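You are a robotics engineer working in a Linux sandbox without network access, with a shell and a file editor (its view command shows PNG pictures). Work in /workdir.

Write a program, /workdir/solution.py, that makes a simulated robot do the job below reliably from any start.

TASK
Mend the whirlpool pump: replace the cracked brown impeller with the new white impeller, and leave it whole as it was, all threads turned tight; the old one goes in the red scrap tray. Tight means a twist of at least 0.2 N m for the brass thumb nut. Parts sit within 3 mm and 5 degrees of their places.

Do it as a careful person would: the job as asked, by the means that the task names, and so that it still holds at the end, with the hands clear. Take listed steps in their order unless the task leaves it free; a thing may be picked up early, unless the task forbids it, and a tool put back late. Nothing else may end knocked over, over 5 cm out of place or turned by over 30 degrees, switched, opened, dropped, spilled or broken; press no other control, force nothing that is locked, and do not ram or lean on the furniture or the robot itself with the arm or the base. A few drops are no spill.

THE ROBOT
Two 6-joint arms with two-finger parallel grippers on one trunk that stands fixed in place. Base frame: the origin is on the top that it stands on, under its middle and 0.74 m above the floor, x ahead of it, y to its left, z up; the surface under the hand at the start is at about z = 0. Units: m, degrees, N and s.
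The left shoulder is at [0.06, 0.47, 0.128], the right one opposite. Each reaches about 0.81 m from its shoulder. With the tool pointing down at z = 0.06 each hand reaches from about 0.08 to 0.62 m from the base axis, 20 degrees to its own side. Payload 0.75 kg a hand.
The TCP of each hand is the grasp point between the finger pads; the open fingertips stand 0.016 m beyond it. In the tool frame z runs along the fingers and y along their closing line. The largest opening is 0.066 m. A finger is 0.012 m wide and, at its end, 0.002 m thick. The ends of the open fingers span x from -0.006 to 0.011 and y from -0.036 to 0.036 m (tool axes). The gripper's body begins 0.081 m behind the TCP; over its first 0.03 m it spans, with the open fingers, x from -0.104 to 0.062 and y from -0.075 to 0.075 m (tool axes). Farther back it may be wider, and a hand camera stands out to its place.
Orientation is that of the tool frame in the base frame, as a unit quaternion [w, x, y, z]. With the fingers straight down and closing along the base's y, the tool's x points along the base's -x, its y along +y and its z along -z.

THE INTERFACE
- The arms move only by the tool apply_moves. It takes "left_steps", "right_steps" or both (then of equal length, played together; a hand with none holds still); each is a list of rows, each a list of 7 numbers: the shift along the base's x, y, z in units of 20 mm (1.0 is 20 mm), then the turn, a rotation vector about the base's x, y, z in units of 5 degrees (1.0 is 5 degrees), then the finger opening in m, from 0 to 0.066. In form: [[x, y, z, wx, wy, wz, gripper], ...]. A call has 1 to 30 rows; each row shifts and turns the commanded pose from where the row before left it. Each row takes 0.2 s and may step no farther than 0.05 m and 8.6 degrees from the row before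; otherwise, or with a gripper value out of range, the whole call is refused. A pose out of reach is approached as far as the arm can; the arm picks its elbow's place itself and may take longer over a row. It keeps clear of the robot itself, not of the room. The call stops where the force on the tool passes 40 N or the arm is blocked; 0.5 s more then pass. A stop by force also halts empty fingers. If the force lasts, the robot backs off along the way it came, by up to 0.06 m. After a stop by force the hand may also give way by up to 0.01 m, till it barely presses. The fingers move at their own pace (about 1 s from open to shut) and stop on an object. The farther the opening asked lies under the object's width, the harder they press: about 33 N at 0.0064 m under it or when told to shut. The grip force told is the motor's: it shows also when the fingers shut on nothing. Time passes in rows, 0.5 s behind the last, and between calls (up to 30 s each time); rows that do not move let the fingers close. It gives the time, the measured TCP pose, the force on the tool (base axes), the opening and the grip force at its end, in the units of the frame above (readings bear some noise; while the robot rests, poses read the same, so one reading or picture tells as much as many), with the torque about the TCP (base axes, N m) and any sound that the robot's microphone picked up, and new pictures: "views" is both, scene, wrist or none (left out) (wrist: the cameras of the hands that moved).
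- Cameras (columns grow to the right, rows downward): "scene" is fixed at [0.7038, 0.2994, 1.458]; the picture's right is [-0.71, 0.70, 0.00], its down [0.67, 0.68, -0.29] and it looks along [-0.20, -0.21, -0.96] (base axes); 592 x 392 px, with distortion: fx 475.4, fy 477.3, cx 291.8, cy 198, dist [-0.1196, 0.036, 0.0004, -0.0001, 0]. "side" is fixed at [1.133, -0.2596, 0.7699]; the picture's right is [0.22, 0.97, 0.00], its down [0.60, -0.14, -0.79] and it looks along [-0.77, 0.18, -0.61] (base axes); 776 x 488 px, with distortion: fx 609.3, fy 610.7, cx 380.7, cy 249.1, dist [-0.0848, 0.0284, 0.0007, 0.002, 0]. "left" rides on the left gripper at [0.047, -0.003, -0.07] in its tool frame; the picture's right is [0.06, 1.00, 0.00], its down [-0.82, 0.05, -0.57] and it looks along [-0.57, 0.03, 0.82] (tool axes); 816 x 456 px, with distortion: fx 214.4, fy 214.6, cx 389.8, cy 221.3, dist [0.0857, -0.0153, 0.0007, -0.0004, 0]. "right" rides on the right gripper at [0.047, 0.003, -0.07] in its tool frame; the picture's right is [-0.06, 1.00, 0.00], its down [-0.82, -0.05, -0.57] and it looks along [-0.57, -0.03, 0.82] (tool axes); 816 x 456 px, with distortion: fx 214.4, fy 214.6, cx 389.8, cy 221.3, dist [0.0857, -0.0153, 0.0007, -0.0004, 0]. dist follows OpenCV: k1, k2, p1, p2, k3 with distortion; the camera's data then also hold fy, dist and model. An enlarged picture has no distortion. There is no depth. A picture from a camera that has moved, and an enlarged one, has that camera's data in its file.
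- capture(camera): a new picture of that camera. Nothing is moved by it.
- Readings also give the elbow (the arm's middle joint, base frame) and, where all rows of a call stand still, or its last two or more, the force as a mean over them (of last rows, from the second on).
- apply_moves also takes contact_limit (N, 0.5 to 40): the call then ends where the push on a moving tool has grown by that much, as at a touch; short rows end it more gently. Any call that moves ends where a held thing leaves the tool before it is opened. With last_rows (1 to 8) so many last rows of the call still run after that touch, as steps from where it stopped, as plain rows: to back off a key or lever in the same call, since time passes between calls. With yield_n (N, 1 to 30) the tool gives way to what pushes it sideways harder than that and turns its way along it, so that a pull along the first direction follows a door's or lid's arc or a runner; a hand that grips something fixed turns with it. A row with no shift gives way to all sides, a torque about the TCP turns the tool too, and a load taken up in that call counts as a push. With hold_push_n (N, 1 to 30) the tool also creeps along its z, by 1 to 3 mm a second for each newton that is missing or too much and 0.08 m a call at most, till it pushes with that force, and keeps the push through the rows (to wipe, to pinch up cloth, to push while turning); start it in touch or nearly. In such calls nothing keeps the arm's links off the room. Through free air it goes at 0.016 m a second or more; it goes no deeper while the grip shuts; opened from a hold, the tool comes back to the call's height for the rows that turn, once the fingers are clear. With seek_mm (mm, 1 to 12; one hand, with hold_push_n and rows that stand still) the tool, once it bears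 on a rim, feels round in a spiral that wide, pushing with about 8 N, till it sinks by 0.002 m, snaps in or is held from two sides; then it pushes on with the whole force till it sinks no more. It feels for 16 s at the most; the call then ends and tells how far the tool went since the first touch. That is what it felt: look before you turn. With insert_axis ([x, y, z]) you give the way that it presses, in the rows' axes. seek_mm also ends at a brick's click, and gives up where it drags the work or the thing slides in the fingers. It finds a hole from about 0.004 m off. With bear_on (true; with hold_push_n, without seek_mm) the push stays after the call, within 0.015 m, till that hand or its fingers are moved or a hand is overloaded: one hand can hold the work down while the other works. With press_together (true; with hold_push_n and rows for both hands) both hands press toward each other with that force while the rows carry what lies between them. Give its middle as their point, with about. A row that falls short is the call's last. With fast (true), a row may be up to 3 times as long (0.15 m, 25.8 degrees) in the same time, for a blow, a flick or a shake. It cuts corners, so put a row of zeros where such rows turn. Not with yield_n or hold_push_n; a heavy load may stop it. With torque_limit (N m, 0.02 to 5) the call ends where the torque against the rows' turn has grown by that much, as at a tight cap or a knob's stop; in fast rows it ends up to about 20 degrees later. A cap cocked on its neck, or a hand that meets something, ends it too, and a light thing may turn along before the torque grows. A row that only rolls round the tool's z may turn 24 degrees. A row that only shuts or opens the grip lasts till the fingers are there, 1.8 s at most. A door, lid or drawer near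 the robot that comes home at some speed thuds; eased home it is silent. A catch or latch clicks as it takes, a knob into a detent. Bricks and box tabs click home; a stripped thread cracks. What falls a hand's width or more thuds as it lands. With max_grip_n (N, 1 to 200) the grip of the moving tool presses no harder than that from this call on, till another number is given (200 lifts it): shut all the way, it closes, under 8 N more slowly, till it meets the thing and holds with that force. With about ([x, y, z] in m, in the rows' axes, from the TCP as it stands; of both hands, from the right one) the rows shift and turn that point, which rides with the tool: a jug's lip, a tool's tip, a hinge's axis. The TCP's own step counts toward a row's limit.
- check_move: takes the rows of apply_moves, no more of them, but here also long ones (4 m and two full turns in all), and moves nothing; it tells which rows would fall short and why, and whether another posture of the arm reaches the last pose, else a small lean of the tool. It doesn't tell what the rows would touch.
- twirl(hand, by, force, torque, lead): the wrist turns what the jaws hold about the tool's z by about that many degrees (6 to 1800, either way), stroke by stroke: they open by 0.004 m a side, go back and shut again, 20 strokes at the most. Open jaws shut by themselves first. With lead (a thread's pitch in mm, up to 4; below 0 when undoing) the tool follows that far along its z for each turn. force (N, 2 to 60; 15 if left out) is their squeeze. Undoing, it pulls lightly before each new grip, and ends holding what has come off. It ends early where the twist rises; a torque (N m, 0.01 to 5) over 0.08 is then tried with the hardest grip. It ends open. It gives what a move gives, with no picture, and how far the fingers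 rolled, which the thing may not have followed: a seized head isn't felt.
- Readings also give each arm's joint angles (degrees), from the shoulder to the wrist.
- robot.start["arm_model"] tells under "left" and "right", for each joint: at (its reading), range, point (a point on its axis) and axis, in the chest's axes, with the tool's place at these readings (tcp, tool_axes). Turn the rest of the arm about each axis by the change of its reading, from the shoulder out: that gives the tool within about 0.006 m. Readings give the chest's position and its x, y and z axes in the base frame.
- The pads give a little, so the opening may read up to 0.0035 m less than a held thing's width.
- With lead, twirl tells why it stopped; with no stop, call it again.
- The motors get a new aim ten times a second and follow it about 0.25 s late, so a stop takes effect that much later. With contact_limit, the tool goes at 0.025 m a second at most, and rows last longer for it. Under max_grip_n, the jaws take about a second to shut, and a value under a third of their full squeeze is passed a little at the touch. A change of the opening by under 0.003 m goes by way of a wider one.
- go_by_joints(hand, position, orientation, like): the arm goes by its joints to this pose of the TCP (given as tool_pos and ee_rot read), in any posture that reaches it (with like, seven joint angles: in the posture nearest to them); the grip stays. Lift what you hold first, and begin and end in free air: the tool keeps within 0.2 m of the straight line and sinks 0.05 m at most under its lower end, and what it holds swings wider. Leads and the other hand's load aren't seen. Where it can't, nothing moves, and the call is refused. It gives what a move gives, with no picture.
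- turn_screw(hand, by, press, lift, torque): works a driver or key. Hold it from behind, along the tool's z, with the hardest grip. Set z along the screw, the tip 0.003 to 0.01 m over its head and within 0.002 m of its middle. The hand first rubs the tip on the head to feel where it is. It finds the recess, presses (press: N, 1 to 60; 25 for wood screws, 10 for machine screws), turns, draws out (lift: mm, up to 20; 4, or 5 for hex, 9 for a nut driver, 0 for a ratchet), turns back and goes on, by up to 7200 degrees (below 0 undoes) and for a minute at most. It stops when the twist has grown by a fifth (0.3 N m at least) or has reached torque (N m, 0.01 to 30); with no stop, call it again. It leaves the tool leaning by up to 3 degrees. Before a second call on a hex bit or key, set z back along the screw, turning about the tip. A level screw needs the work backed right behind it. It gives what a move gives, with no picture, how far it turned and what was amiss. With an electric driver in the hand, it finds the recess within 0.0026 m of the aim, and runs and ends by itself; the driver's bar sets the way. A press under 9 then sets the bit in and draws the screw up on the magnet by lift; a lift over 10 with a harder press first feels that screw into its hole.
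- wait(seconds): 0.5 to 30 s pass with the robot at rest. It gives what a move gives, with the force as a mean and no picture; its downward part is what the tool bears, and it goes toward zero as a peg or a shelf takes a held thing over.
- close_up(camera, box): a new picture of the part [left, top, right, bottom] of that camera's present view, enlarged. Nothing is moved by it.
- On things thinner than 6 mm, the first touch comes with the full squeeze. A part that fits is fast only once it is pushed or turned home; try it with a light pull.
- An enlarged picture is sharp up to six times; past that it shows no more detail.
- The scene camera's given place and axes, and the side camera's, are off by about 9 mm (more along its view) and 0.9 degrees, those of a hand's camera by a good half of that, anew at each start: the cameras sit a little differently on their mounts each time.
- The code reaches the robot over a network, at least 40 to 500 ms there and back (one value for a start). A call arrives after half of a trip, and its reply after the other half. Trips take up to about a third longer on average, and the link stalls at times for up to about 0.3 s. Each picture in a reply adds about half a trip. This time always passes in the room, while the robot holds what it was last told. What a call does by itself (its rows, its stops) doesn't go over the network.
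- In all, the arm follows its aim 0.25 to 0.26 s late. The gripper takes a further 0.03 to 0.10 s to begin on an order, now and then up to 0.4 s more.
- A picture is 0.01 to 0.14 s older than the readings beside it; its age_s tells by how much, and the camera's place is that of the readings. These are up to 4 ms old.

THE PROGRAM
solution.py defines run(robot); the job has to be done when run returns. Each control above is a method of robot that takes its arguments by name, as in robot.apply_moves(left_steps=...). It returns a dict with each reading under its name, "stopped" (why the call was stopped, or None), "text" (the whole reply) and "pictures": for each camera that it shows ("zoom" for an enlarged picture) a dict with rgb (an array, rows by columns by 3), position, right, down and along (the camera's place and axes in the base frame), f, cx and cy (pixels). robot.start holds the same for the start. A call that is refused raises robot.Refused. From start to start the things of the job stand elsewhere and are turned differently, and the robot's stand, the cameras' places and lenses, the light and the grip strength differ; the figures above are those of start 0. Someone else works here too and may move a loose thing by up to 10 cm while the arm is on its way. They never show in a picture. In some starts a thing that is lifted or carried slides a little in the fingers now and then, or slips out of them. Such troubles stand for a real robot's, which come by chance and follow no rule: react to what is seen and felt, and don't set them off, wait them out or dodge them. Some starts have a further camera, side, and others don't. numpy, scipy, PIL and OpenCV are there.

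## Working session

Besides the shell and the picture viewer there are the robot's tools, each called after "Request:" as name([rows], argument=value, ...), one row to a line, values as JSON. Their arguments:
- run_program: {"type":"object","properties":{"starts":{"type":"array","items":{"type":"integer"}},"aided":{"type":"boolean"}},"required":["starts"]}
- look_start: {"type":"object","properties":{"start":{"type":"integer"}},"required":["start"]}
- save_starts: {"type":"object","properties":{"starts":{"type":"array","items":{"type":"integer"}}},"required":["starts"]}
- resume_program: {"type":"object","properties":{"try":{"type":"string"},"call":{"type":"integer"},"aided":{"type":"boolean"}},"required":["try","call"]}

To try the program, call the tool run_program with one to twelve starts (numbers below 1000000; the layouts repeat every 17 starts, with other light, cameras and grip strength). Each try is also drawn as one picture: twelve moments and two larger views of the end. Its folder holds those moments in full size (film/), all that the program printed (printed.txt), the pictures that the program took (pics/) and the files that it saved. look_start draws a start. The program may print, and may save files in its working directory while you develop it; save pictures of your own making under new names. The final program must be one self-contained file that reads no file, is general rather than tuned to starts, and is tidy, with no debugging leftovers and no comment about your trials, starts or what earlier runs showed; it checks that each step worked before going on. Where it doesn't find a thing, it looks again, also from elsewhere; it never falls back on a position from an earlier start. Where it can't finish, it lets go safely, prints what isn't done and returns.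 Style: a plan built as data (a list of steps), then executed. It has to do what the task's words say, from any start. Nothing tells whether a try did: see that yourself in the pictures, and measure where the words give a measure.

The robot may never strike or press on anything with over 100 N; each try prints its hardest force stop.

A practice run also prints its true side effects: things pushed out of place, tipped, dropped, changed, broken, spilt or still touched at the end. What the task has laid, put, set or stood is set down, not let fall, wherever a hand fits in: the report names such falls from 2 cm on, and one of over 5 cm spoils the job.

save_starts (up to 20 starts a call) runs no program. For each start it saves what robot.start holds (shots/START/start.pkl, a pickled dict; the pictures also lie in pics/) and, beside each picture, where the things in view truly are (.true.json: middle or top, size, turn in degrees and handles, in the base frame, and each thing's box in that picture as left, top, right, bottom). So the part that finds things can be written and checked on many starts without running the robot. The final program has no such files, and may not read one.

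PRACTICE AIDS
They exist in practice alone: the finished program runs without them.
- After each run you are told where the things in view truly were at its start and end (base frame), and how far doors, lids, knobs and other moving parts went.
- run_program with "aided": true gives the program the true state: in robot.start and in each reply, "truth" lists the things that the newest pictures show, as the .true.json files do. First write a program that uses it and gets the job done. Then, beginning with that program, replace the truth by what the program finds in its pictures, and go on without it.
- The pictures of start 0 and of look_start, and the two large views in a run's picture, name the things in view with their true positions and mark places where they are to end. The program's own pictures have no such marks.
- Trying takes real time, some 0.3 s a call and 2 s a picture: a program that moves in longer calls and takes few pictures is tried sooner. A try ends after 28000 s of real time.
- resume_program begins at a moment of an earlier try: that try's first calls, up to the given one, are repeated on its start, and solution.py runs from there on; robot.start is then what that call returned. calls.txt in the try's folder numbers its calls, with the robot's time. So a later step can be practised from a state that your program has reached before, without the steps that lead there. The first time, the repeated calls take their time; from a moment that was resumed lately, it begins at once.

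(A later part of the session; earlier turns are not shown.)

```bash
cd /workdir; ls; wc -l src/*.py; cat src/g_job.py
```

```text
__pycache__
bak
brief.sh
e1.py
e2.py
ed.py
exp
fake.py
full.sh
g0.pkl
lay.py
mk.sh
mont.py
ov.py
pics
reach.py
runs
sc.py
shots
solution.py
src
start0
t1.py
t10.py
t11.py
t12.py
t13.py
t14.py
t15.py
t16.py
t17.py
t18.py
t19.py
t2.py
t20.py
t21.py
t22.py
t23.py
t24.py
t25.py
t26.py
t27.py
t28.py
t29.py
t3.py
t30.py
t31.py
t32.py
t33.py
t34.py
t35.py
t36.py
t37.py
t38.py
t39.py
t4.py
t40.py
t41.py
t42.py
t5.py
t6.py
t7.py
t8.py
t9.py
vt.py
vt2.py
  129 src/a_geom.py
  379 src/b_fit.py
  154 src/c_shapes.py
  268 src/d_arm.py
  263 src/e_room.py
  299 src/f_eyes.py
  379 src/g_job.py
   47 src/h_plan.py
 1918 total


# ---------------------------------------------------------------- handling

SEATED, TIGHT_ENOUGH, TIGHT = 0.13, 0.27, 0.36
FEELING = [(0, 0, 0), (0, 0, 1), (0, 0, -1), (1, 0, 0), (-1, 0, 0), (0, 1, 0), (0, -1, 0), (0, 0, 2), (0, 0, -2),
           (2, 0, 0), (-2, 0, 0)]


class Strokes:
    """The turning of a nut by a hand that only rolls its wrist, to and fro between two angles.

    Fingers that roll on round a nut which stands still work their way off it, so the last turn goes step by step.
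    Loosening and tightening are done about the roll at which a leaning hand sits square on the nut, and last for
    more than one facet of its head, since the pads hold well only on a flat.
    """

    def __init__(self, arm, nut, first, last):
        self.arm, self.nut, self.start, self.first, self.last = arm, nut, arm.aim, first, last
        square = np.clip(0, min(first, last) + 15, max(first, last) - 15)
        self.firm, self.idle = square + np.sign(last - first) * np.arange(-18, 19, 3), [0.05]
        self.sag = np.array([4, 0, 7]) * MM
        self.lift = self.sag @ (heading(first) + UP)
        self.count = int(np.ceil(300 / abs(last - first)))
        self.round = self.count * abs(last - first)

    def rolls(self, start, end):
        return np.linspace(start, end, int(np.ceil(abs(end - start) / 23)) + 1)

    def short(self, tool):
        """How far a tool's pads are below the height at which the fingertips stay above the cover's dome."""
        return self.nut.middle[2] + 3 * MM - grip_of(tool)[0][2]

    def aims(self, rolls, press=0.0):
        height = self.short(self.start) + self.lift - press
        return shifted(rolled(self.start, np.subtract(rolls, self.first)), UP * height)

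    def roll(self, rolls, press=0.0):
        """Rolls the shut hand through these angles; gives the torque beyond that of a nut which runs freely."""
        self.arm.send([SHUT, *self.aims(rolls, press)])
        if self.arm.width < 0.018:
            raise Trouble("the fingers have no nut between them")
        return self.arm.torque - np.clip(np.median(self.idle), 0, 0.1)

    def regrip(self, start, end):
        """Rolls the open hand back, and keeps its height. It sags by a wave of the roll, which is learnt on the way."""
        rolls = self.rolls(start, end)
        legs = [rolls[first:first + 4] for first in range(0, len(rolls) - 1, 3)]
        for count, leg in enumerate(legs + [[end]] * 3):
            if count >= len(legs) and abs(self.short(self.arm.tool)) < 4 * MM:
                break
            wave = heading(leg[-1]) + UP
            self.lift = np.clip(self.sag @ wave, -5 * MM, 20 * MM)
            self.arm.send([STROKE_GAP, *self.aims(leg)])
            self.sag += 0.4 * np.clip(self.short(self.arm.tool), -8 * MM, 8 * MM) * wave

    def spin(self, press=0.0):
        """Runs the nut about once round, pressing down by so much."""
        for _ in range(self.count):
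            self.roll(self.rolls(self.first, self.last), press)
            self.idle.append(self.arm.torque)
            self.regrip(self.last, self.first)

    def loosen(self):
        self.regrip(self.first, self.firm[0])
        self.roll(self.firm[::2])
        self.regrip(self.firm[-1], self.first)

    def run_home(self):
        """Turns the nut about once round, unless it meets its seat before; tells whether it does."""
        for _ in range(self.count):
            self.roll([self.first])
            for roll in self.rolls(self.first, self.last)[1:]:
                if self.roll([roll]) > SEATED:
                    self.regrip(roll, self.first)
                    return True
            self.regrip(self.last, self.first)
        return False

    def draw_tight(self):
        """Turns on in small steps till the torque is high; tells whether the nut is tight, and then stays there."""
        self.regrip(self.first, self.firm[0])
        peak = 0.0
        for roll in self.firm:
            peak = max(peak, self.roll([roll]))
            if peak > TIGHT:
                break
        if peak < TIGHT_ENOUGH:
            self.regrip(roll, self.first)
        return peak >= TIGHT_ENOUGH


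class Job(Bench):
    """The steps of the repair. Each can be taken up again from wherever a trouble has left it."""

    def approach(self, arm, part, facing):
        """Brings the open hand over a part and measures it; tells whether it is about where it was thought to be."""
        self.prepare(arm)
        planned, arm.opening = part.at, part.opening
        self.go(arm, shifted(facing, part.middle + UP * part.rise))
        if part.on_pump is not None:
            self.see_pump(arm, part, 0.03)
        else:
            self.see_part(arm, part, 0.03)
            if not arm.levelled and tilt_of(part.at) < 10:
                part.at = arm.level(part.at)
        return norm((part.at - planned)[:2, 3]) < 0.025

    def hover(self, arm, part, facing):
        """Holds the fingertips just above a part, exactly over it."""
        for _ in range(4):
            arm.settle(shifted(facing, part.middle + UP * (part.rise - 0.018)))
            self.see_part(arm, part)
            if norm((grip_of(arm.tool)[0] - part.middle)[:2]) < 1.5 * MM:
                return

    def straddle(self, arm, part, facing):
        """Sets the open fingers round a part, coming straight down."""
        for _ in range(3):
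            self.hover(arm, part, facing)
            for share in (0.6, 1):
                arm.rise(share * min((part.middle - grip_of(arm.tool)[0])[2], 0))
            self.see_part(arm, part)
            miss = grip_of(arm.tool)[0] - part.middle
            if norm(miss[:2]) < 3 * MM:
                return
            arm.rise(part.rise)
            if miss[2] > 8 * MM:
                break
        raise Trouble(f"the fingers do not get round {part.name}")

    def choose_grip(self, part, goals):
        """The arm and facing to take a part with: for one of the goals if possible, else to lay it better."""
        if part.lost:
            self.locate(part)
        grips = [(*self.room.best_grip(part, goals, self.arm), part.endwise)
                 for part.endwise in (False, True)[:1 + (60 < tilt_of(part.at) < 120)]]
        _, arm, facing, part.endwise = min(grips, key=lambda grip: grip[0])
        if not arm:
            part.lost = part.on_pump is None
            raise Trouble(f"no arm can take {part.name}")
        return arm, facing

    def preview(self, arm, cover, facing, goals):
        """Measures the pump from the pose in which the hand will bring the cover, and then see little of it."""
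        grasp = cover.grasp(shifted(facing, cover.middle))
        cost, goal = self.room.best_goal(arm, cover, grasp, goals)
        if np.isfinite(cost) and goal[2, 3] > DECK / 2:
            self.prepare(arm)
            arm.opening, tool = cover.opening, shifted(goal, UP * 0.04) @ inverse(grasp)
            self.go(arm, tool)
            arm.settle(tool, tries=1)
            self.see_pump(arm, span=0.03)

    def pick(self, part, goals):
        """Takes up a part, if possible in a grip that suits one of the goals."""
        for _ in range(3):
            arm, facing = self.choose_grip(part, goals)
            if part.name == LID:
                self.preview(arm, part, facing, goals)
            if self.approach(arm, part, facing):
                break
        part.tried += (facing,)
        self.straddle(arm, part, facing)
        arm.send([SHUT])
        if abs(arm.width - part.width) > 0.005:
            raise Trouble(f"the fingers did not close on {part.name}")
        gripped, mounted, part.on_pump, part.tried = arm.aim, part.on_pump, None, ()
        arm.load, arm.grasp = part, part.grasp(arm.tool)
        if mounted is not None:
            rest = NUT_LOOSE if part.shape is NUT else part.seat[2, 3]
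            if not arm.pull(0.009, 24) or self.see_pump(arm, part)[2, 3] < rest + 2.5 * MM:
                arm.send(between(arm.aim, gripped, 0.01))
                part.on_pump, part.thread = mounted, 500
                self.let_go(arm)
                raise Trouble(f"{part.name} does not come off")
        arm.rise(part.rise - (0.015 if mounted is not None else 0))

    def let_go(self, arm):
        """Takes the load off the hand, opens it and draws it up."""
        part, arm.load = arm.load, None
        arm.send([pose(arm.leading(arm.tool)[:3, 3], arm.aim[:3, :3]), part.opening])
        arm.rise(part.rise)

    def put_down(self, arm, goals):
        """Sets the held part down at the best of the goals and sees that it is there."""
        part = arm.load
        cost, goal = self.room.best_goal(arm, part, arm.grasp, goals)
        if not np.isfinite(cost):
            raise Trouble(f"there is no room to put {part.name} down")
        self.go(arm, shifted(goal, UP * part.rise) @ inverse(arm.grasp))
        self.see_load(arm, arm.look())
        arm.follow(between(arm.as_true(arm.aim), shifted(goal, UP * 0.008) @ inverse(arm.grasp), 0.012))
        arm.note_lag()
        if not arm.press(0.033, 4, 3 * MM):
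            raise Trouble(f"nothing bears {part.name}")
        self.let_go(arm)
        if tilt_of(goal) < 15:
            self.see_part(arm, part, 0.012)
        else:
            self.locate(part)

    def cost(self, arm, goals):
        return self.room.best_goal(arm, arm.load, arm.grasp, goals)[0]

    def set_aside(self, arm):
        """Sets the held part down on the table."""
        self.put_down(arm, min(self.room.ways_aside(arm.load), key=lambda goals: self.cost(arm, goals)))

    def fetch(self, part, goals):
        """Gets a part into a hand so that it can reach one of the goals, by way of the table if need be; gives the arm."""
        for _ in range(12):
            arm = self.laden
            if not arm:
                self.pick(part, goals)
                continue
            self.see_load(arm, arm.look())
            if arm.load is part and np.isfinite(self.cost(arm, goals)):
                return arm
            self.set_aside(arm)
        raise Trouble(f"{part.name} can't be brought where it belongs")

    def align(self, part, place, tolerance):
        """Holds the part in the hand at a pose of the pump's frame."""
        arm = self.arm
        for _ in range(4):
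            arm.settle(self.room.pump @ place @ inverse(arm.grasp), tolerance, 4)
            miss = (self.see_pump(arm, part) - place)[:3, 3]
            if norm(miss[:2]) < tolerance and abs(miss[2]) < 3 * MM:
                return

    def slip_on(self, part, tip, rest, force, play):
        """Lowers a part over its studs or its shaft, from their tip to where it rests, and leaves it there.

        Where it meets the tip instead, it feels round in steps of the play that it has.
        """
        room = self.room
        arm = self.fetch(part, room.seats(part))
        _, goal = room.best_goal(arm, part, arm.grasp, room.seats(part))
        seat = shifted(inverse(room.pump) @ goal, -UP * part.seat[2, 3])
        self.go(arm, room.pump @ shifted(seat, UP * (tip + 0.03)) @ inverse(arm.grasp))
        self.see_pump(arm, part, 0.03)
        for ahead, left, round_about in FEELING:
            yaw = grip_of(inverse(room.pump) @ arm.tool)[1]
            place = shifted(seat, play * (ahead * heading(yaw) + left * heading(yaw + 90)) + UP * (tip + 0.006))
            self.align(part, place @ upright((0, 0, 0), round_about * play / MM), play / 2)
            arm.press(tip - rest + 0.022, force)
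            height = self.see_pump(arm, part)[2, 3]
            if height < tip - 0.003 and height > rest + 0.002:
                arm.press(height - rest + 0.005, force / 2)
                height = self.see_pump(arm, part)[2, 3]
            if height < rest + 0.004:
                part.on_pump = shifted(seat, UP * rest)
                self.let_go(arm)
                return
            arm.rise(tip - height + 0.03)
        raise Trouble(f"{part.name} does not go on")

    def check_seat(self, part):
        """Sees that a part sits in its place on the pump."""
        seen = inverse(part.on_pump) @ self.see_pump(self.arm, part)
        if norm(seen[:3, 3]) > 2.2 * MM or tilt_of(seen) > 3.5 or abs(yaw_of(seen)) > 4:
            part.on_pump = part.on_pump @ seen
            raise Trouble(f"{part.name} does not sit right")

    def set_round(self, nut, way):
        """Sets the open fingers round a nut, ready to turn it counterclockwise (1) or clockwise (-1)."""
        for _ in range(3):
            arm, facing, *rolls = self.room.stance(nut)
            first, last = rolls[::way]
            facing, = rolled(facing, [first])
            if self.approach(arm, nut, facing):
                break
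        self.straddle(arm, nut, facing)
        return Strokes(arm, nut, first, last)

    def recentre(self, nut, strokes):
        """Measures how high a nut is screwed, and brings the hand back to its middle."""
        self.see_part(strokes.arm, nut, 0.006)
        miss = grip_of(strokes.arm.tool)[0] - nut.middle
        strokes.start = shifted(strokes.start, -np.clip(miss * [0.7, 0.7, 0], -3 * MM, 3 * MM))
        strokes.arm.send(strokes.aims([strokes.first]))
        return nut.on_pump[2, 3]

    def unscrew(self, nut):
        strokes = self.set_round(nut, 1)
        height = nut.on_pump[2, 3]
        for count in range(16):
            if count % 3 == 0 and height < NUT_LOOSE - 4 * MM:
                strokes.loosen()
            strokes.spin()
            nut.thread -= strokes.round
            height = self.recentre(nut, strokes)
            if height < NUT_LOOSE - 2 * MM:
                nut.thread = max(nut.thread, 360)
            if nut.thread <= 0:
                break
        self.leave(nut)

    def tighten(self, nut):
        strokes = self.set_round(nut, -1)
        height, tight = nut.on_pump[2, 3], False
        for count in range(1, 13):
            seated = False
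            if height > NUT_TIGHT + 1.7 * MM and count * strokes.round < 2000:
                strokes.spin(5 * MM * (height > NUT_LOOSE - 1.5 * MM))
            else:
                seated = strokes.run_home()
            height = self.recentre(nut, strokes)
            tight = seated and strokes.draw_tight()
            if tight:
                break
        self.leave(nut)
        height = self.see_pump(strokes.arm, nut, 0.008)[2, 3]
        if not tight or height > NUT_TIGHT + 2.5 * MM:
            nut.thread = 400 + (NUT_LOOSE - height) / MM * 400
            raise Trouble(f"{nut.name} does not screw down")

    def leave(self, nut):
        self.arm.send([nut.opening])
        self.arm.rise(nut.rise)

    # ---- the steps of the plan

    def lay_aside(self, name):
        part = self.parts[name]
        if part.on_pump is not None and part.thread > 0 and part.shape is NUT:
            self.unscrew(part)
        if not self.laden:
            self.pick(part, self.room.spots(part))
        self.see_load(self.arm, self.arm.look())
        self.set_aside(self.arm)

    def scrap(self, name):
        part, room = self.parts[name], self.room
        self.fetch(part, room.in_tray())
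        self.find_tray()
        self.put_down(self.fetch(part, room.in_tray()), room.in_tray())
        self.find_tray()
        if norm((part.at - room.tray)[:2, 3]) > 0.045 or tilt_of(part.at) > 12:
            raise Trouble(f"{name} does not lie in the tray")

    def fit_impeller(self, name):
        part = self.parts[name]
        self.slip_on(part, SHAFT_TIP, part.seat[2, 3], 20, 1.4 * MM)
        self.check_seat(part)

    def fit_cover(self, name):
        part = self.parts[name]
        self.slip_on(part, STUD_TIP, 0.0, 8, 1.8 * MM)
        self.check_seat(part)

    def screw_on(self, name):
        nut = self.parts[name]
        if nut.on_pump is not None and nut.thread > 0:
            self.unscrew(nut)
        if nut.on_pump is None:
            self.slip_on(nut, STUD_TIP, NUT_LOOSE, 8, 0.9 * MM)
        self.tighten(nut)

    # ---- after a trouble

    def recover(self):
        """Frees the hand from whatever it touches, and finds the pump again if that is lost."""
        arm = self.arm
        if arm:
            if not arm.load:
                arm.send([min(max(arm.width + 0.015, 0.045), OPEN)])
            arm.rise(0.045)
            if arm.load and (arm.load.name == LID or not self.pump_measured):
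                self.set_aside(arm)
        if self.room.pump is not None and not self.pump_measured:
            self.find_pump()

    def give_up(self):
        """Sets down what is still held, and takes the hands away."""
        if self.laden:
            self.set_aside(self.laden)
        self.withdraw()
```

```bash
cd /workdir; cat src/d_arm.py; cat src/h_plan.py; cat exp/dev.py
```

```text
# ---------------------------------------------------------------- the arms

OPEN, SHUT, STROKE_GAP = 0.066, 0.0, 0.038
PADS = 7 * MM
RUN_UP = (0.5, -2.2, -2.4, 1.2, 1.6, 1.2)


class Trouble(Exception):
    """A step did not come out as it should."""

    weight = 1


class Missing(Trouble):
    """A thing was sought all over the table in vain."""

    weight = 3


class NoRoom(Trouble):
    """An arm can't get where it should."""


def grip_pose(point, yaw, lean=0.0):
    """The tool with its pads at a point: fingers down and leaning forward about their closing line, front to yaw."""
    ahead, lean = heading(yaw), np.radians(lean)[..., None]
    left, along = np.cross(UP, ahead), np.sin(lean) * ahead - np.cos(lean) * UP
    columns = np.stack(np.broadcast_arrays(np.cross(left, along), left, along, point - PADS * along), -1)
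    return np.concatenate([columns, np.broadcast_to([0, 0, 0, 1], columns.shape[:-2] + (1, 4))], -2)


def grip_of(tool):
    """Point, yaw and lean of a tool pose: the reverse of grip_pose."""
    along, yaw = tool[..., :3, 2], bearing(tool[..., :3, 1]) - 90
    return tool[..., :3, 3] + PADS * along, yaw, np.degrees(np.arctan2(np.sum(along * heading(yaw), -1), -along[..., 2]))


def rolled(tool, rolls):
    """A tool pose rolled about the fingers by these angles, counterclockwise as seen from the wrist."""
    return tool @ np.array([upright((0, 0, 0), -roll) for roll in rolls])


def between(start, end, length=0.03):
    """Evenly spaced poses on the straight way from start (left out) to end, a row apart."""
    shift, spin = end[:3, 3] - start[:3, 3], turn_vector(end @ inverse(start))
    rolls = norm(shift) < 1e-9 and norm(np.cross(spin, start[:3, 2])) < 1e-6
    count = int(max(1, np.ceil(norm(shift) / length), np.ceil(norm(spin) / (23.5 if rolls else 8.4))))
    return [pose(start[:3, 3] + shift * k / count, turn(spin * k / count) @ start[:3, :3])
            for k in range(1, count + 1)]


def close_up(robot, camera, lens, point, radius):
    """An enlarged picture round a point that is given in the camera's frame."""
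    half = np.clip(lens.focal[0] * radius / max(point[2], 0.02), lens.size[1] / 12, lens.size[1] / 2)
    half = half * lens.size / lens.size[1]
    middle = np.clip(lens.project(point), half, lens.size - half)
    box = [int(round(edge)) for edge in (*(middle - half), *(middle + half))]
    return View(robot.close_up(camera=camera, box=box)["pictures"]["zoom"])


class Arm:
    """One arm with its gripper and its hand camera.

    Poses are given as the tool truly stands. The motors' readings are off from that by a small turn, the twist,
    which is measured from the pump, since that stands upright. An aim is a pose as the motors are told it.
    """

    def __init__(self, robot, side):
        self.robot, self.side = robot, side
        start, model = robot.start, robot.start["arm_model"][side]
        chest = pose(start["chest position"], np.array(start["chest axes"]).T)
        _, self.shoulder, _, elbow, _, wrist, _, tcp = carry(chest, [*model["point"], model["tcp"]])
        self.upper, self.fore, self.palm = norm(elbow - self.shoulder), norm(wrist - elbow), norm(tcp - wrist)
        self.stretch = 0.977 * (self.upper + self.fore)
        self.parking = grip_pose([self.shoulder[0] + 0.24, self.shoulder[1], 0.325], 0.0, 15.0)
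        self.twist, self.lag = np.eye(3), np.zeros(6)
        self.load, self.grasp, self.calibrated, self.levelled = None, None, False, False
        self.note(start)
        self.aim, self.opening = self.read, OPEN
        self.lens = View(start["pictures"][side])
        self.mount = inverse(self.read) @ self.lens.pose

    def note(self, reply):
        w, x, y, z = reply[self.side + "_ee_rot"]
        self.read = pose(reply[self.side + "_tool_pos"], Rotation.from_quat([x, y, z, w]).as_matrix())
        self.width, self.push = reply[self.side + "_width"], reply[self.side + "_force"][2]
        self.torque = -np.dot(reply[self.side + "_wrist_torque"], self.read[:3, 2])
        self.reply = reply

    # ---- where the arm is and what it can reach

    def waist(self, at):
        return turn(UP * bearing(at[:3, 3] - self.shoulder))

    def as_true(self, at):
        return pose(at[:3, 3], self.waist(at) @ self.twist @ self.waist(at).T @ at[:3, :3])

    def as_read(self, at):
        return pose(at[:3, 3], self.waist(at) @ self.twist.T @ self.waist(at).T @ at[:3, :3])

    @property
    def tool(self):
        return self.as_true(self.read)

    @property
    def camera(self):
        return self.tool @ self.mount

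    def level(self, at):
        """Corrects the twist by a thing, seen at this pose, that truly stands upright; gives its pose anew."""
        in_tool = inverse(self.tool) @ at
        axis = self.waist(self.read).T @ (self.read @ in_tool)[:3, 2]
        self.twist, self.levelled = turn_onto(axis, UP), True
        return self.tool @ in_tool

    def skeleton(self, tools):
        """Elbow, wrist and the six joint axes for a stack of tool poses."""
        wrist = tools[..., :3, 3] - self.palm * tools[..., :3, 2]
        span = wrist - self.shoulder
        length = lengths(span)[..., None]
        side = unit(np.cross(UP, span))
        ahead = np.minimum((self.upper ** 2 - self.fore ** 2 + length ** 2) / (2 * length), self.upper)
        elbow = self.shoulder + (ahead * span + np.sqrt(self.upper ** 2 - ahead ** 2) * np.cross(span, side)) / length
        fore = unit(wrist - elbow)
        return elbow, wrist, (UP, side, side, fore, unit(np.cross(fore, tools[..., :3, 2])), tools[..., :3, 2])

    def strain(self, tools):
        """How awkward tool poses are for the arm; infinite where a joint would come near its end."""
        _, wrist, (_, side, _, fore, bend, along) = self.skeleton(tools)
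        spare = self.stretch - lengths(wrist - self.shoulder)
        pitch, swivel = angle_between(fore, along), angle_between(bend, side)
        roll = angle_between(bend, tools[..., :3, 1])
        fine = ((spare > -1e-6) & (lengths((wrist - self.shoulder)[..., :2]) > 0.15)
                & (pitch > 14) & (pitch < 120) & (swivel < 100) & (roll < 166))
        return np.where(fine, 40 * excess(0.04 - spare) + (swivel / 50) ** 2 + (roll / 80) ** 2, np.inf)

    def in_reach(self, tools):
        """The poses, drawn in toward the shoulder as far as the arm's length asks."""
        span = tools[..., :3, 3] - self.palm * tools[..., :3, 2] - self.shoulder
        widest = np.sqrt(excess(self.stretch ** 2 - span[..., 2] ** 2))
        return shifted(tools, -excess(lengths(span[..., :2]) - widest)[..., None] * heading(bearing(span)))

    # ---- moving

    def send(self, moves):
        """Plays aims and finger openings in their order, and keeps track of what the hand holds."""
        rows, last, opening = [], self.aim, self.opening
        for move in moves:
            if np.isscalar(move):
                opening, move = move, last
            for aim in between(last, self.in_reach(move)):
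                step = offset(aim, last) / [0.02, 0.02, 0.02, 5, 5, 5]
                rows.append((aim, [*step.tolist(), float(opening)]))
                last = aim
        for first in range(0, len(rows), 30):
            aims, steps = zip(*rows[first:first + 30])
            self.note(self.robot.apply_moves(**{self.side + "_steps": list(steps)}))
            stopped = self.reply["stopped"] or ""
            self.aim, self.opening = self.read if stopped else aims[-1], steps[-1][-1]
            if self.load:
                part = self.load
                part.at = self.tool @ self.grasp
                if self.width < 0.5 * part.width or "left the tool" in stopped:
                    self.load, part.lost = None, True
                    raise Trouble(f"{part.name} slipped out of the fingers")
            if stopped:
                raise Trouble(f"the {self.side} arm was {stopped}")

    def follow(self, poses):
        self.send([self.as_read(at) for at in poses])

    def rise(self, height):
        self.send(between(self.aim, shifted(self.aim, UP * height), 0.01))

    def press(self, depth, force, step=2.5 * MM):
        """Goes on down by up to depth, till the tool bears on something with this force; tells whether it does."""
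        free = self.push
        for _ in range(int(np.ceil(depth / step))):
            self.rise(-step)
            if self.push - free > force or "snap" in self.reply["text"]:
                return True
        return False

    def pull(self, height, force):
        """Draws the tool up by height, unless it is held back with this force; tells whether it got there."""
        start = self.read[2, 3]
        for _ in range(9):
            self.rise(6 * MM)
            if -self.push > force or self.read[2, 3] - start > height:
                break
        return -self.push <= force

    def leading(self, target):
        """The aim that brings the tool to a target if it lags as it does when it is lowered."""
        return displaced(self.as_read(target), self.lag)

    def note_lag(self, weight=1.0):
        self.lag += weight * (offset(self.aim, self.read) - self.lag)

    def run_up(self, aim):
        """The moves that end at an aim with each joint eased in from the same side as always.

        Friction holds each joint anywhere within a band, so the tool's place depends on where it comes from. The
        sides are those from which the joints come when the tool is lowered.
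        """
        elbow, wrist, axes = self.skeleton(aim)
        points, moves = (self.shoulder, self.shoulder, elbow, wrist, wrist, wrist), []
        for share in (1, 1, 0.6, 0.33, 0.16, 0.06, 0):
            back = np.eye(4)
            for point, axis, angle in zip(points, axes, RUN_UP):
                back = back @ pose(point, turn(axis * angle * share)) @ pose(-point)
            moves.append(back @ aim)
        return moves

    def settle(self, target, tolerance=MM, tries=2):
        """Brings the tool exactly to a pose close by: the lag of one run is taken up in the next."""
        for _ in range(tries):
            self.send(self.run_up(self.leading(target)))
            miss = self.read[:3, 3] - target[:3, 3]
            self.note_lag(1.0 if norm(miss) > 2.5 * MM else 0.6)
            if norm(miss[:2]) < tolerance and abs(miss[2]) < 3 * MM:
                return

    # ---- seeing

    def look(self, point=None, radius=0.03):
        """A picture of the hand camera with the fingers masked; with a point, also an enlarged one round that."""
        self.lens = View(self.robot.capture(camera=self.side)["pictures"][self.side])
        views = [self.lens]
        if point is not None:
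            views.append(close_up(self.robot, self.side, self.lens, carry(inverse(self.camera), point), radius))
        for view in views:
            for side in (-1, 1):
                view.hide(carry(inverse(self.mount), finger_outline(self.width, side)))
        return views

    def mask(self, views, shape, at):
        """Masks a thing at this pose in the pictures."""
        for body in moved(shape, inverse(self.camera) @ at):
            for radius, low, high in body.drums:
                for view in views:
                    view.hide(carry(body.place, np.vstack([circle(radius, low), circle(radius, high)])))

    def fit(self, views, shape, guess, slack):
        """The pose of a shape close to a guess, and the share of its edges that were found."""
        at, share, count = fit_shape(views, shape, inverse(self.camera) @ guess, np.array(slack, float))
        return self.camera @ at, share * min(1.0, count / 30)

    def find(self, views, shape, guesses, span, slack, keep=4):
        """Like fit, for a shape that lies within span of one of the guesses."""
        base = inverse(self.camera)
        at = find_shape(views, shape, base @ np.array(guesses), base, span, np.array(slack, float), 3, keep)
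        return self.fit(views, shape, self.camera @ at, slack)

    def calibrate(self):
        """Measures from the fingertips where the hand camera truly sits."""
        self.lens = View(self.robot.capture(camera=self.side)["pictures"][self.side])
        edges, told = finger_edges(self.width), inverse(self.mount)
        slack = np.array([8, 8, 8, 0.3, 0.3, 0.3])
        guesses = [told @ pose([0, 0, z * MM]) for z in range(-16, 17, 2)]
        at = find_shape([self.lens], edges, guesses, told, 0.016, slack, blur=2, keep=5)
        zoom = close_up(self.robot, self.side, self.lens, carry(at, [0, 0, 0.004]), 0.024)
        at, share, _ = fit_shape([self.lens, zoom], edges, pose(at[:3, 3], told[:3, :3]), slack, (4, 3, 2, 1.5, 1, 1))
        if share > 0.6:
            self.mount, self.calibrated = inverse(at), True
        return share


# ---------------------------------------------------------------- the plan

PLAN = [
    ("find the pump and the things round it", Job.find_pump),
    *[(f"unscrew {nut} and lay it aside", Job.lay_aside, nut) for nut in NUTS],
    ("lift the cover off and lay it aside", Job.lay_aside, LID),
    ("pull the brown impeller off and put it in the red tray", Job.scrap, OLD),
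    ("push the white impeller onto the shaft", Job.fit_impeller, NEW),
    ("put the cover back", Job.fit_cover, LID),
    *[(f"screw {nut} on tight", Job.screw_on, nut) for nut in NUTS],
    ("take the hands away", Job.withdraw),
]
PATIENCE = 6


def attempt(job, action, *arguments):
    """Takes one action; gives the weight of the trouble that it ran into, 0 if it worked."""
    try:
        action(job, *arguments)
    except (Trouble, job.robot.Refused) as trouble:
        print(f"  {trouble}")
        return getattr(trouble, "weight", 1)
    return 0


def carry_out(job, *step):
    """Takes a step, and after a trouble takes it up again; tells whether it got done."""
    patience = PATIENCE
    while patience > 0:
        trouble = attempt(job, *step)
        if not trouble:
            return True
        patience -= trouble + attempt(job, Job.recover)
    return False


def run(robot):
    job = Job(robot)
    for number, (title, *step) in enumerate(PLAN):
        print(title)
        if not carry_out(job, *step):
            carry_out(job, Job.give_up)
            print("Not done:", "; ".join(title for title, *_ in PLAN[number:]))
            return
    print("The pump is mended.")


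# ---- development logging (not part of the final program)
import pickle,time
np.set_printoptions(precision=4,suppress=True,linewidth=200)
T0=time.time();REC=[];LOG=[];NOW={'p':0,'t':0,'n':0,'depth':0}
def mm(v): return ' '.join(f'{x*1000:.1f}' for x in v)
def ps(at): return f"[{mm(at[:3,3])}] y{yaw_of(at):.1f} ax({np.degrees(np.arcsin(at[0,2])):.1f},{np.degrees(np.arcsin(at[1,2])):.1f})"+(' DOWN' if at[2,2]<0 else '')
def say(*a): LOG.append(f"{NOW['n']:4d} {NOW['t']:6.1f} "+' '*NOW['depth']+' '.join(map(str,a)))
class Proxy:
    def __init__(s,robot): s.r=robot;s.start=robot.start;s.Refused=robot.Refused
    def __getattr__(s,k):
        f=getattr(s.r,k)
        def g(**kw):
            if NOW['t']>2900 or time.time()-T0>3300: raise SystemError('too long')
            NOW['n']+=1;r=f(**kw);NOW['t']=r.get('time_s',NOW['t'])
            for p in (r.get('pictures') or {}).values(): p['call']=NOW['p'];NOW['p']+=1
            if k=='capture' and r.get('truth'):
                T=[f"{t['name'].split()[-1][:4]} {mm(t['centre']).replace('.0','')} y{t['yaw']:.0f} t{t['tilt']:.0f}" for t in r['truth'] if 'yaw' in t and 'tilt' in t]
                new=[t for t in T if t not in NOW.setdefault('T',[])];NOW['T']=(NOW['T']+new)[-14:]
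                if new: say('TRUTH',' | '.join(new))
            return r
        return g
_vi=View.__init__
def vi(s,p): _vi(s,p);s.call=p.get('call')
View.__init__=vi
_note=Arm.note
def note(a,r):
    _note(a,r);a.fresh=True
Arm.note=note
_send=Arm.send
def send(a,moves,*k):
    try: return _send(a,moves,*k)
    finally:
        r=a.reply;_,y,l=grip_of(a.tool);h=[x for x in r['text'].split('\n') if 'heard' in x]
        say(f">{a.side[0]} {len(moves)} p[{mm(a.read[:3,3])}] y{y:.0f} l{l:.0f} lag[{mm((a.read-a.aim)[:3,3])}] {turn_vector(a.read@inverse(a.aim)).round(1)} w{a.width*1000:.1f} g{r[a.side+'_grasp_force']:.0f} F{r[a.side+'_force']} T{a.torque:.2f}",(r['stopped'] or '')[:90],*h)
Arm.send=send
def plain(shape): return [('L',b.profile,b.place,b.facets,b.arc) if isinstance(b,Lathe) else ('R',b.ends,b.count,b.sign) for b in shape]
def tag(shape): return 'nut' if shape is NUT else 'imp' if shape is IMPELLER else 'cov' if shape is COVER else f'pump{len(shape)}'
_fit=Arm.fit
def fit(a,views,shape,guess,slack):
    at,share=_fit(a,views,shape,guess,slack)
    REC.append(dict(n=NOW['n'],tag=tag(shape),views=[(v.call,cv2.imencode('.png',v.hidden)[1]) for v in views],shape=plain(shape),camera=a.camera,guess=guess,slack=slack,at=at,share=share,tool=a.tool,width=a.width))
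    say(f"#{len(REC)-1} {tag(shape)} {share:.2f} {ps(at)}");return at,share
Arm.fit=fit
_sp=search_pattern
def search_pattern(view,camera,pattern,*a):
    r=_sp(view,camera,pattern,*a);say('pattern',pattern[0][1],len(pattern),f'{r[0]:.2f}',ps(r[1]));return r
def show(x):
    if isinstance(x,Part): return x.name[4:]
    if isinstance(x,Arm): return x.side
    if isinstance(x,np.ndarray): return ps(x) if x.shape==(4,4) else ''
    if isinstance(x,(float,np.floating)): return f'{x:.4g}'
    if isinstance(x,(list,tuple)): return '('+' '.join(show(y) for y in x[:5])+')'
    return str(x) if isinstance(x,(int,str,bool,np.bool_)) else ''
def spy(cls,name,enter=True,result=False):
    f=getattr(cls,name)
    def g(s,*a,**k):
        if enter: say(name.upper(),*[show(x) for x in a if not isinstance(x,(list,tuple))]);NOW['depth']+=1
        try: r=f(s,*a,**k)
        except Trouble as e:
            if not hasattr(e,'said'): e.said=1;say('!!TROUBLE',e);print(f"   (call {NOW['n']}, t {NOW['t']})")
            raise
        finally: NOW['depth']-=enter
        if result and r is not None: say('=',name,show(r))
        return r
    setattr(cls,name,g)
for n in 'survey find_pump overlook lay_aside scrap fit_impeller fit_cover screw_on withdraw pick preview inspect see_tray set_aside put_down slip_on align check_seat set_round unscrew tighten recover give_up locate let_go'.split():
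    if hasattr(Job,n): spy(Job,n)
for n in ('see_pump','recentre'): spy(Job,n,False,True)
for n in ('stance','best_grip'): spy(Room,n,False,True)
_bg=Room.best_grip
def bg(s,part,*a):
    r=_bg(s,part,*a)
    if r[1] and tilt_of(part.at)>15: say('  tilt',round(tilt_of(part.at)),'endwise',part.endwise,'yaw/lean',np.round(grip_of(r[2])[1:]),'gap',round(1000*s.clearance(r[1],shifted(r[2],part.middle),part.opening,part)))
    return r
Room.best_grip=bg
spy(Strokes,'draw_tight',True,True);spy(Strokes,'loosen');spy(Strokes,'run_home',True,True);spy(Job,'changes',True,False);spy(Arm,'calibrate',False,True)
_lv=Arm.level
def lv(a,at):
    r=_lv(a,at);say('twist',turn_vector(a.twist).round(1));return r
Arm.level=lv
_run=run
def run(robot):
    t=time.time()
    try: _run(Proxy(robot))
    except SystemError as e: print(e)
    finally:
        open('log.txt','w').write('\n'.join(LOG)+'\n');pickle.dump(REC,open('rec.pkl','wb'));print('sim',NOW['t'],'real',round(time.time()-t),'cpu',round(time.process_time()))
```

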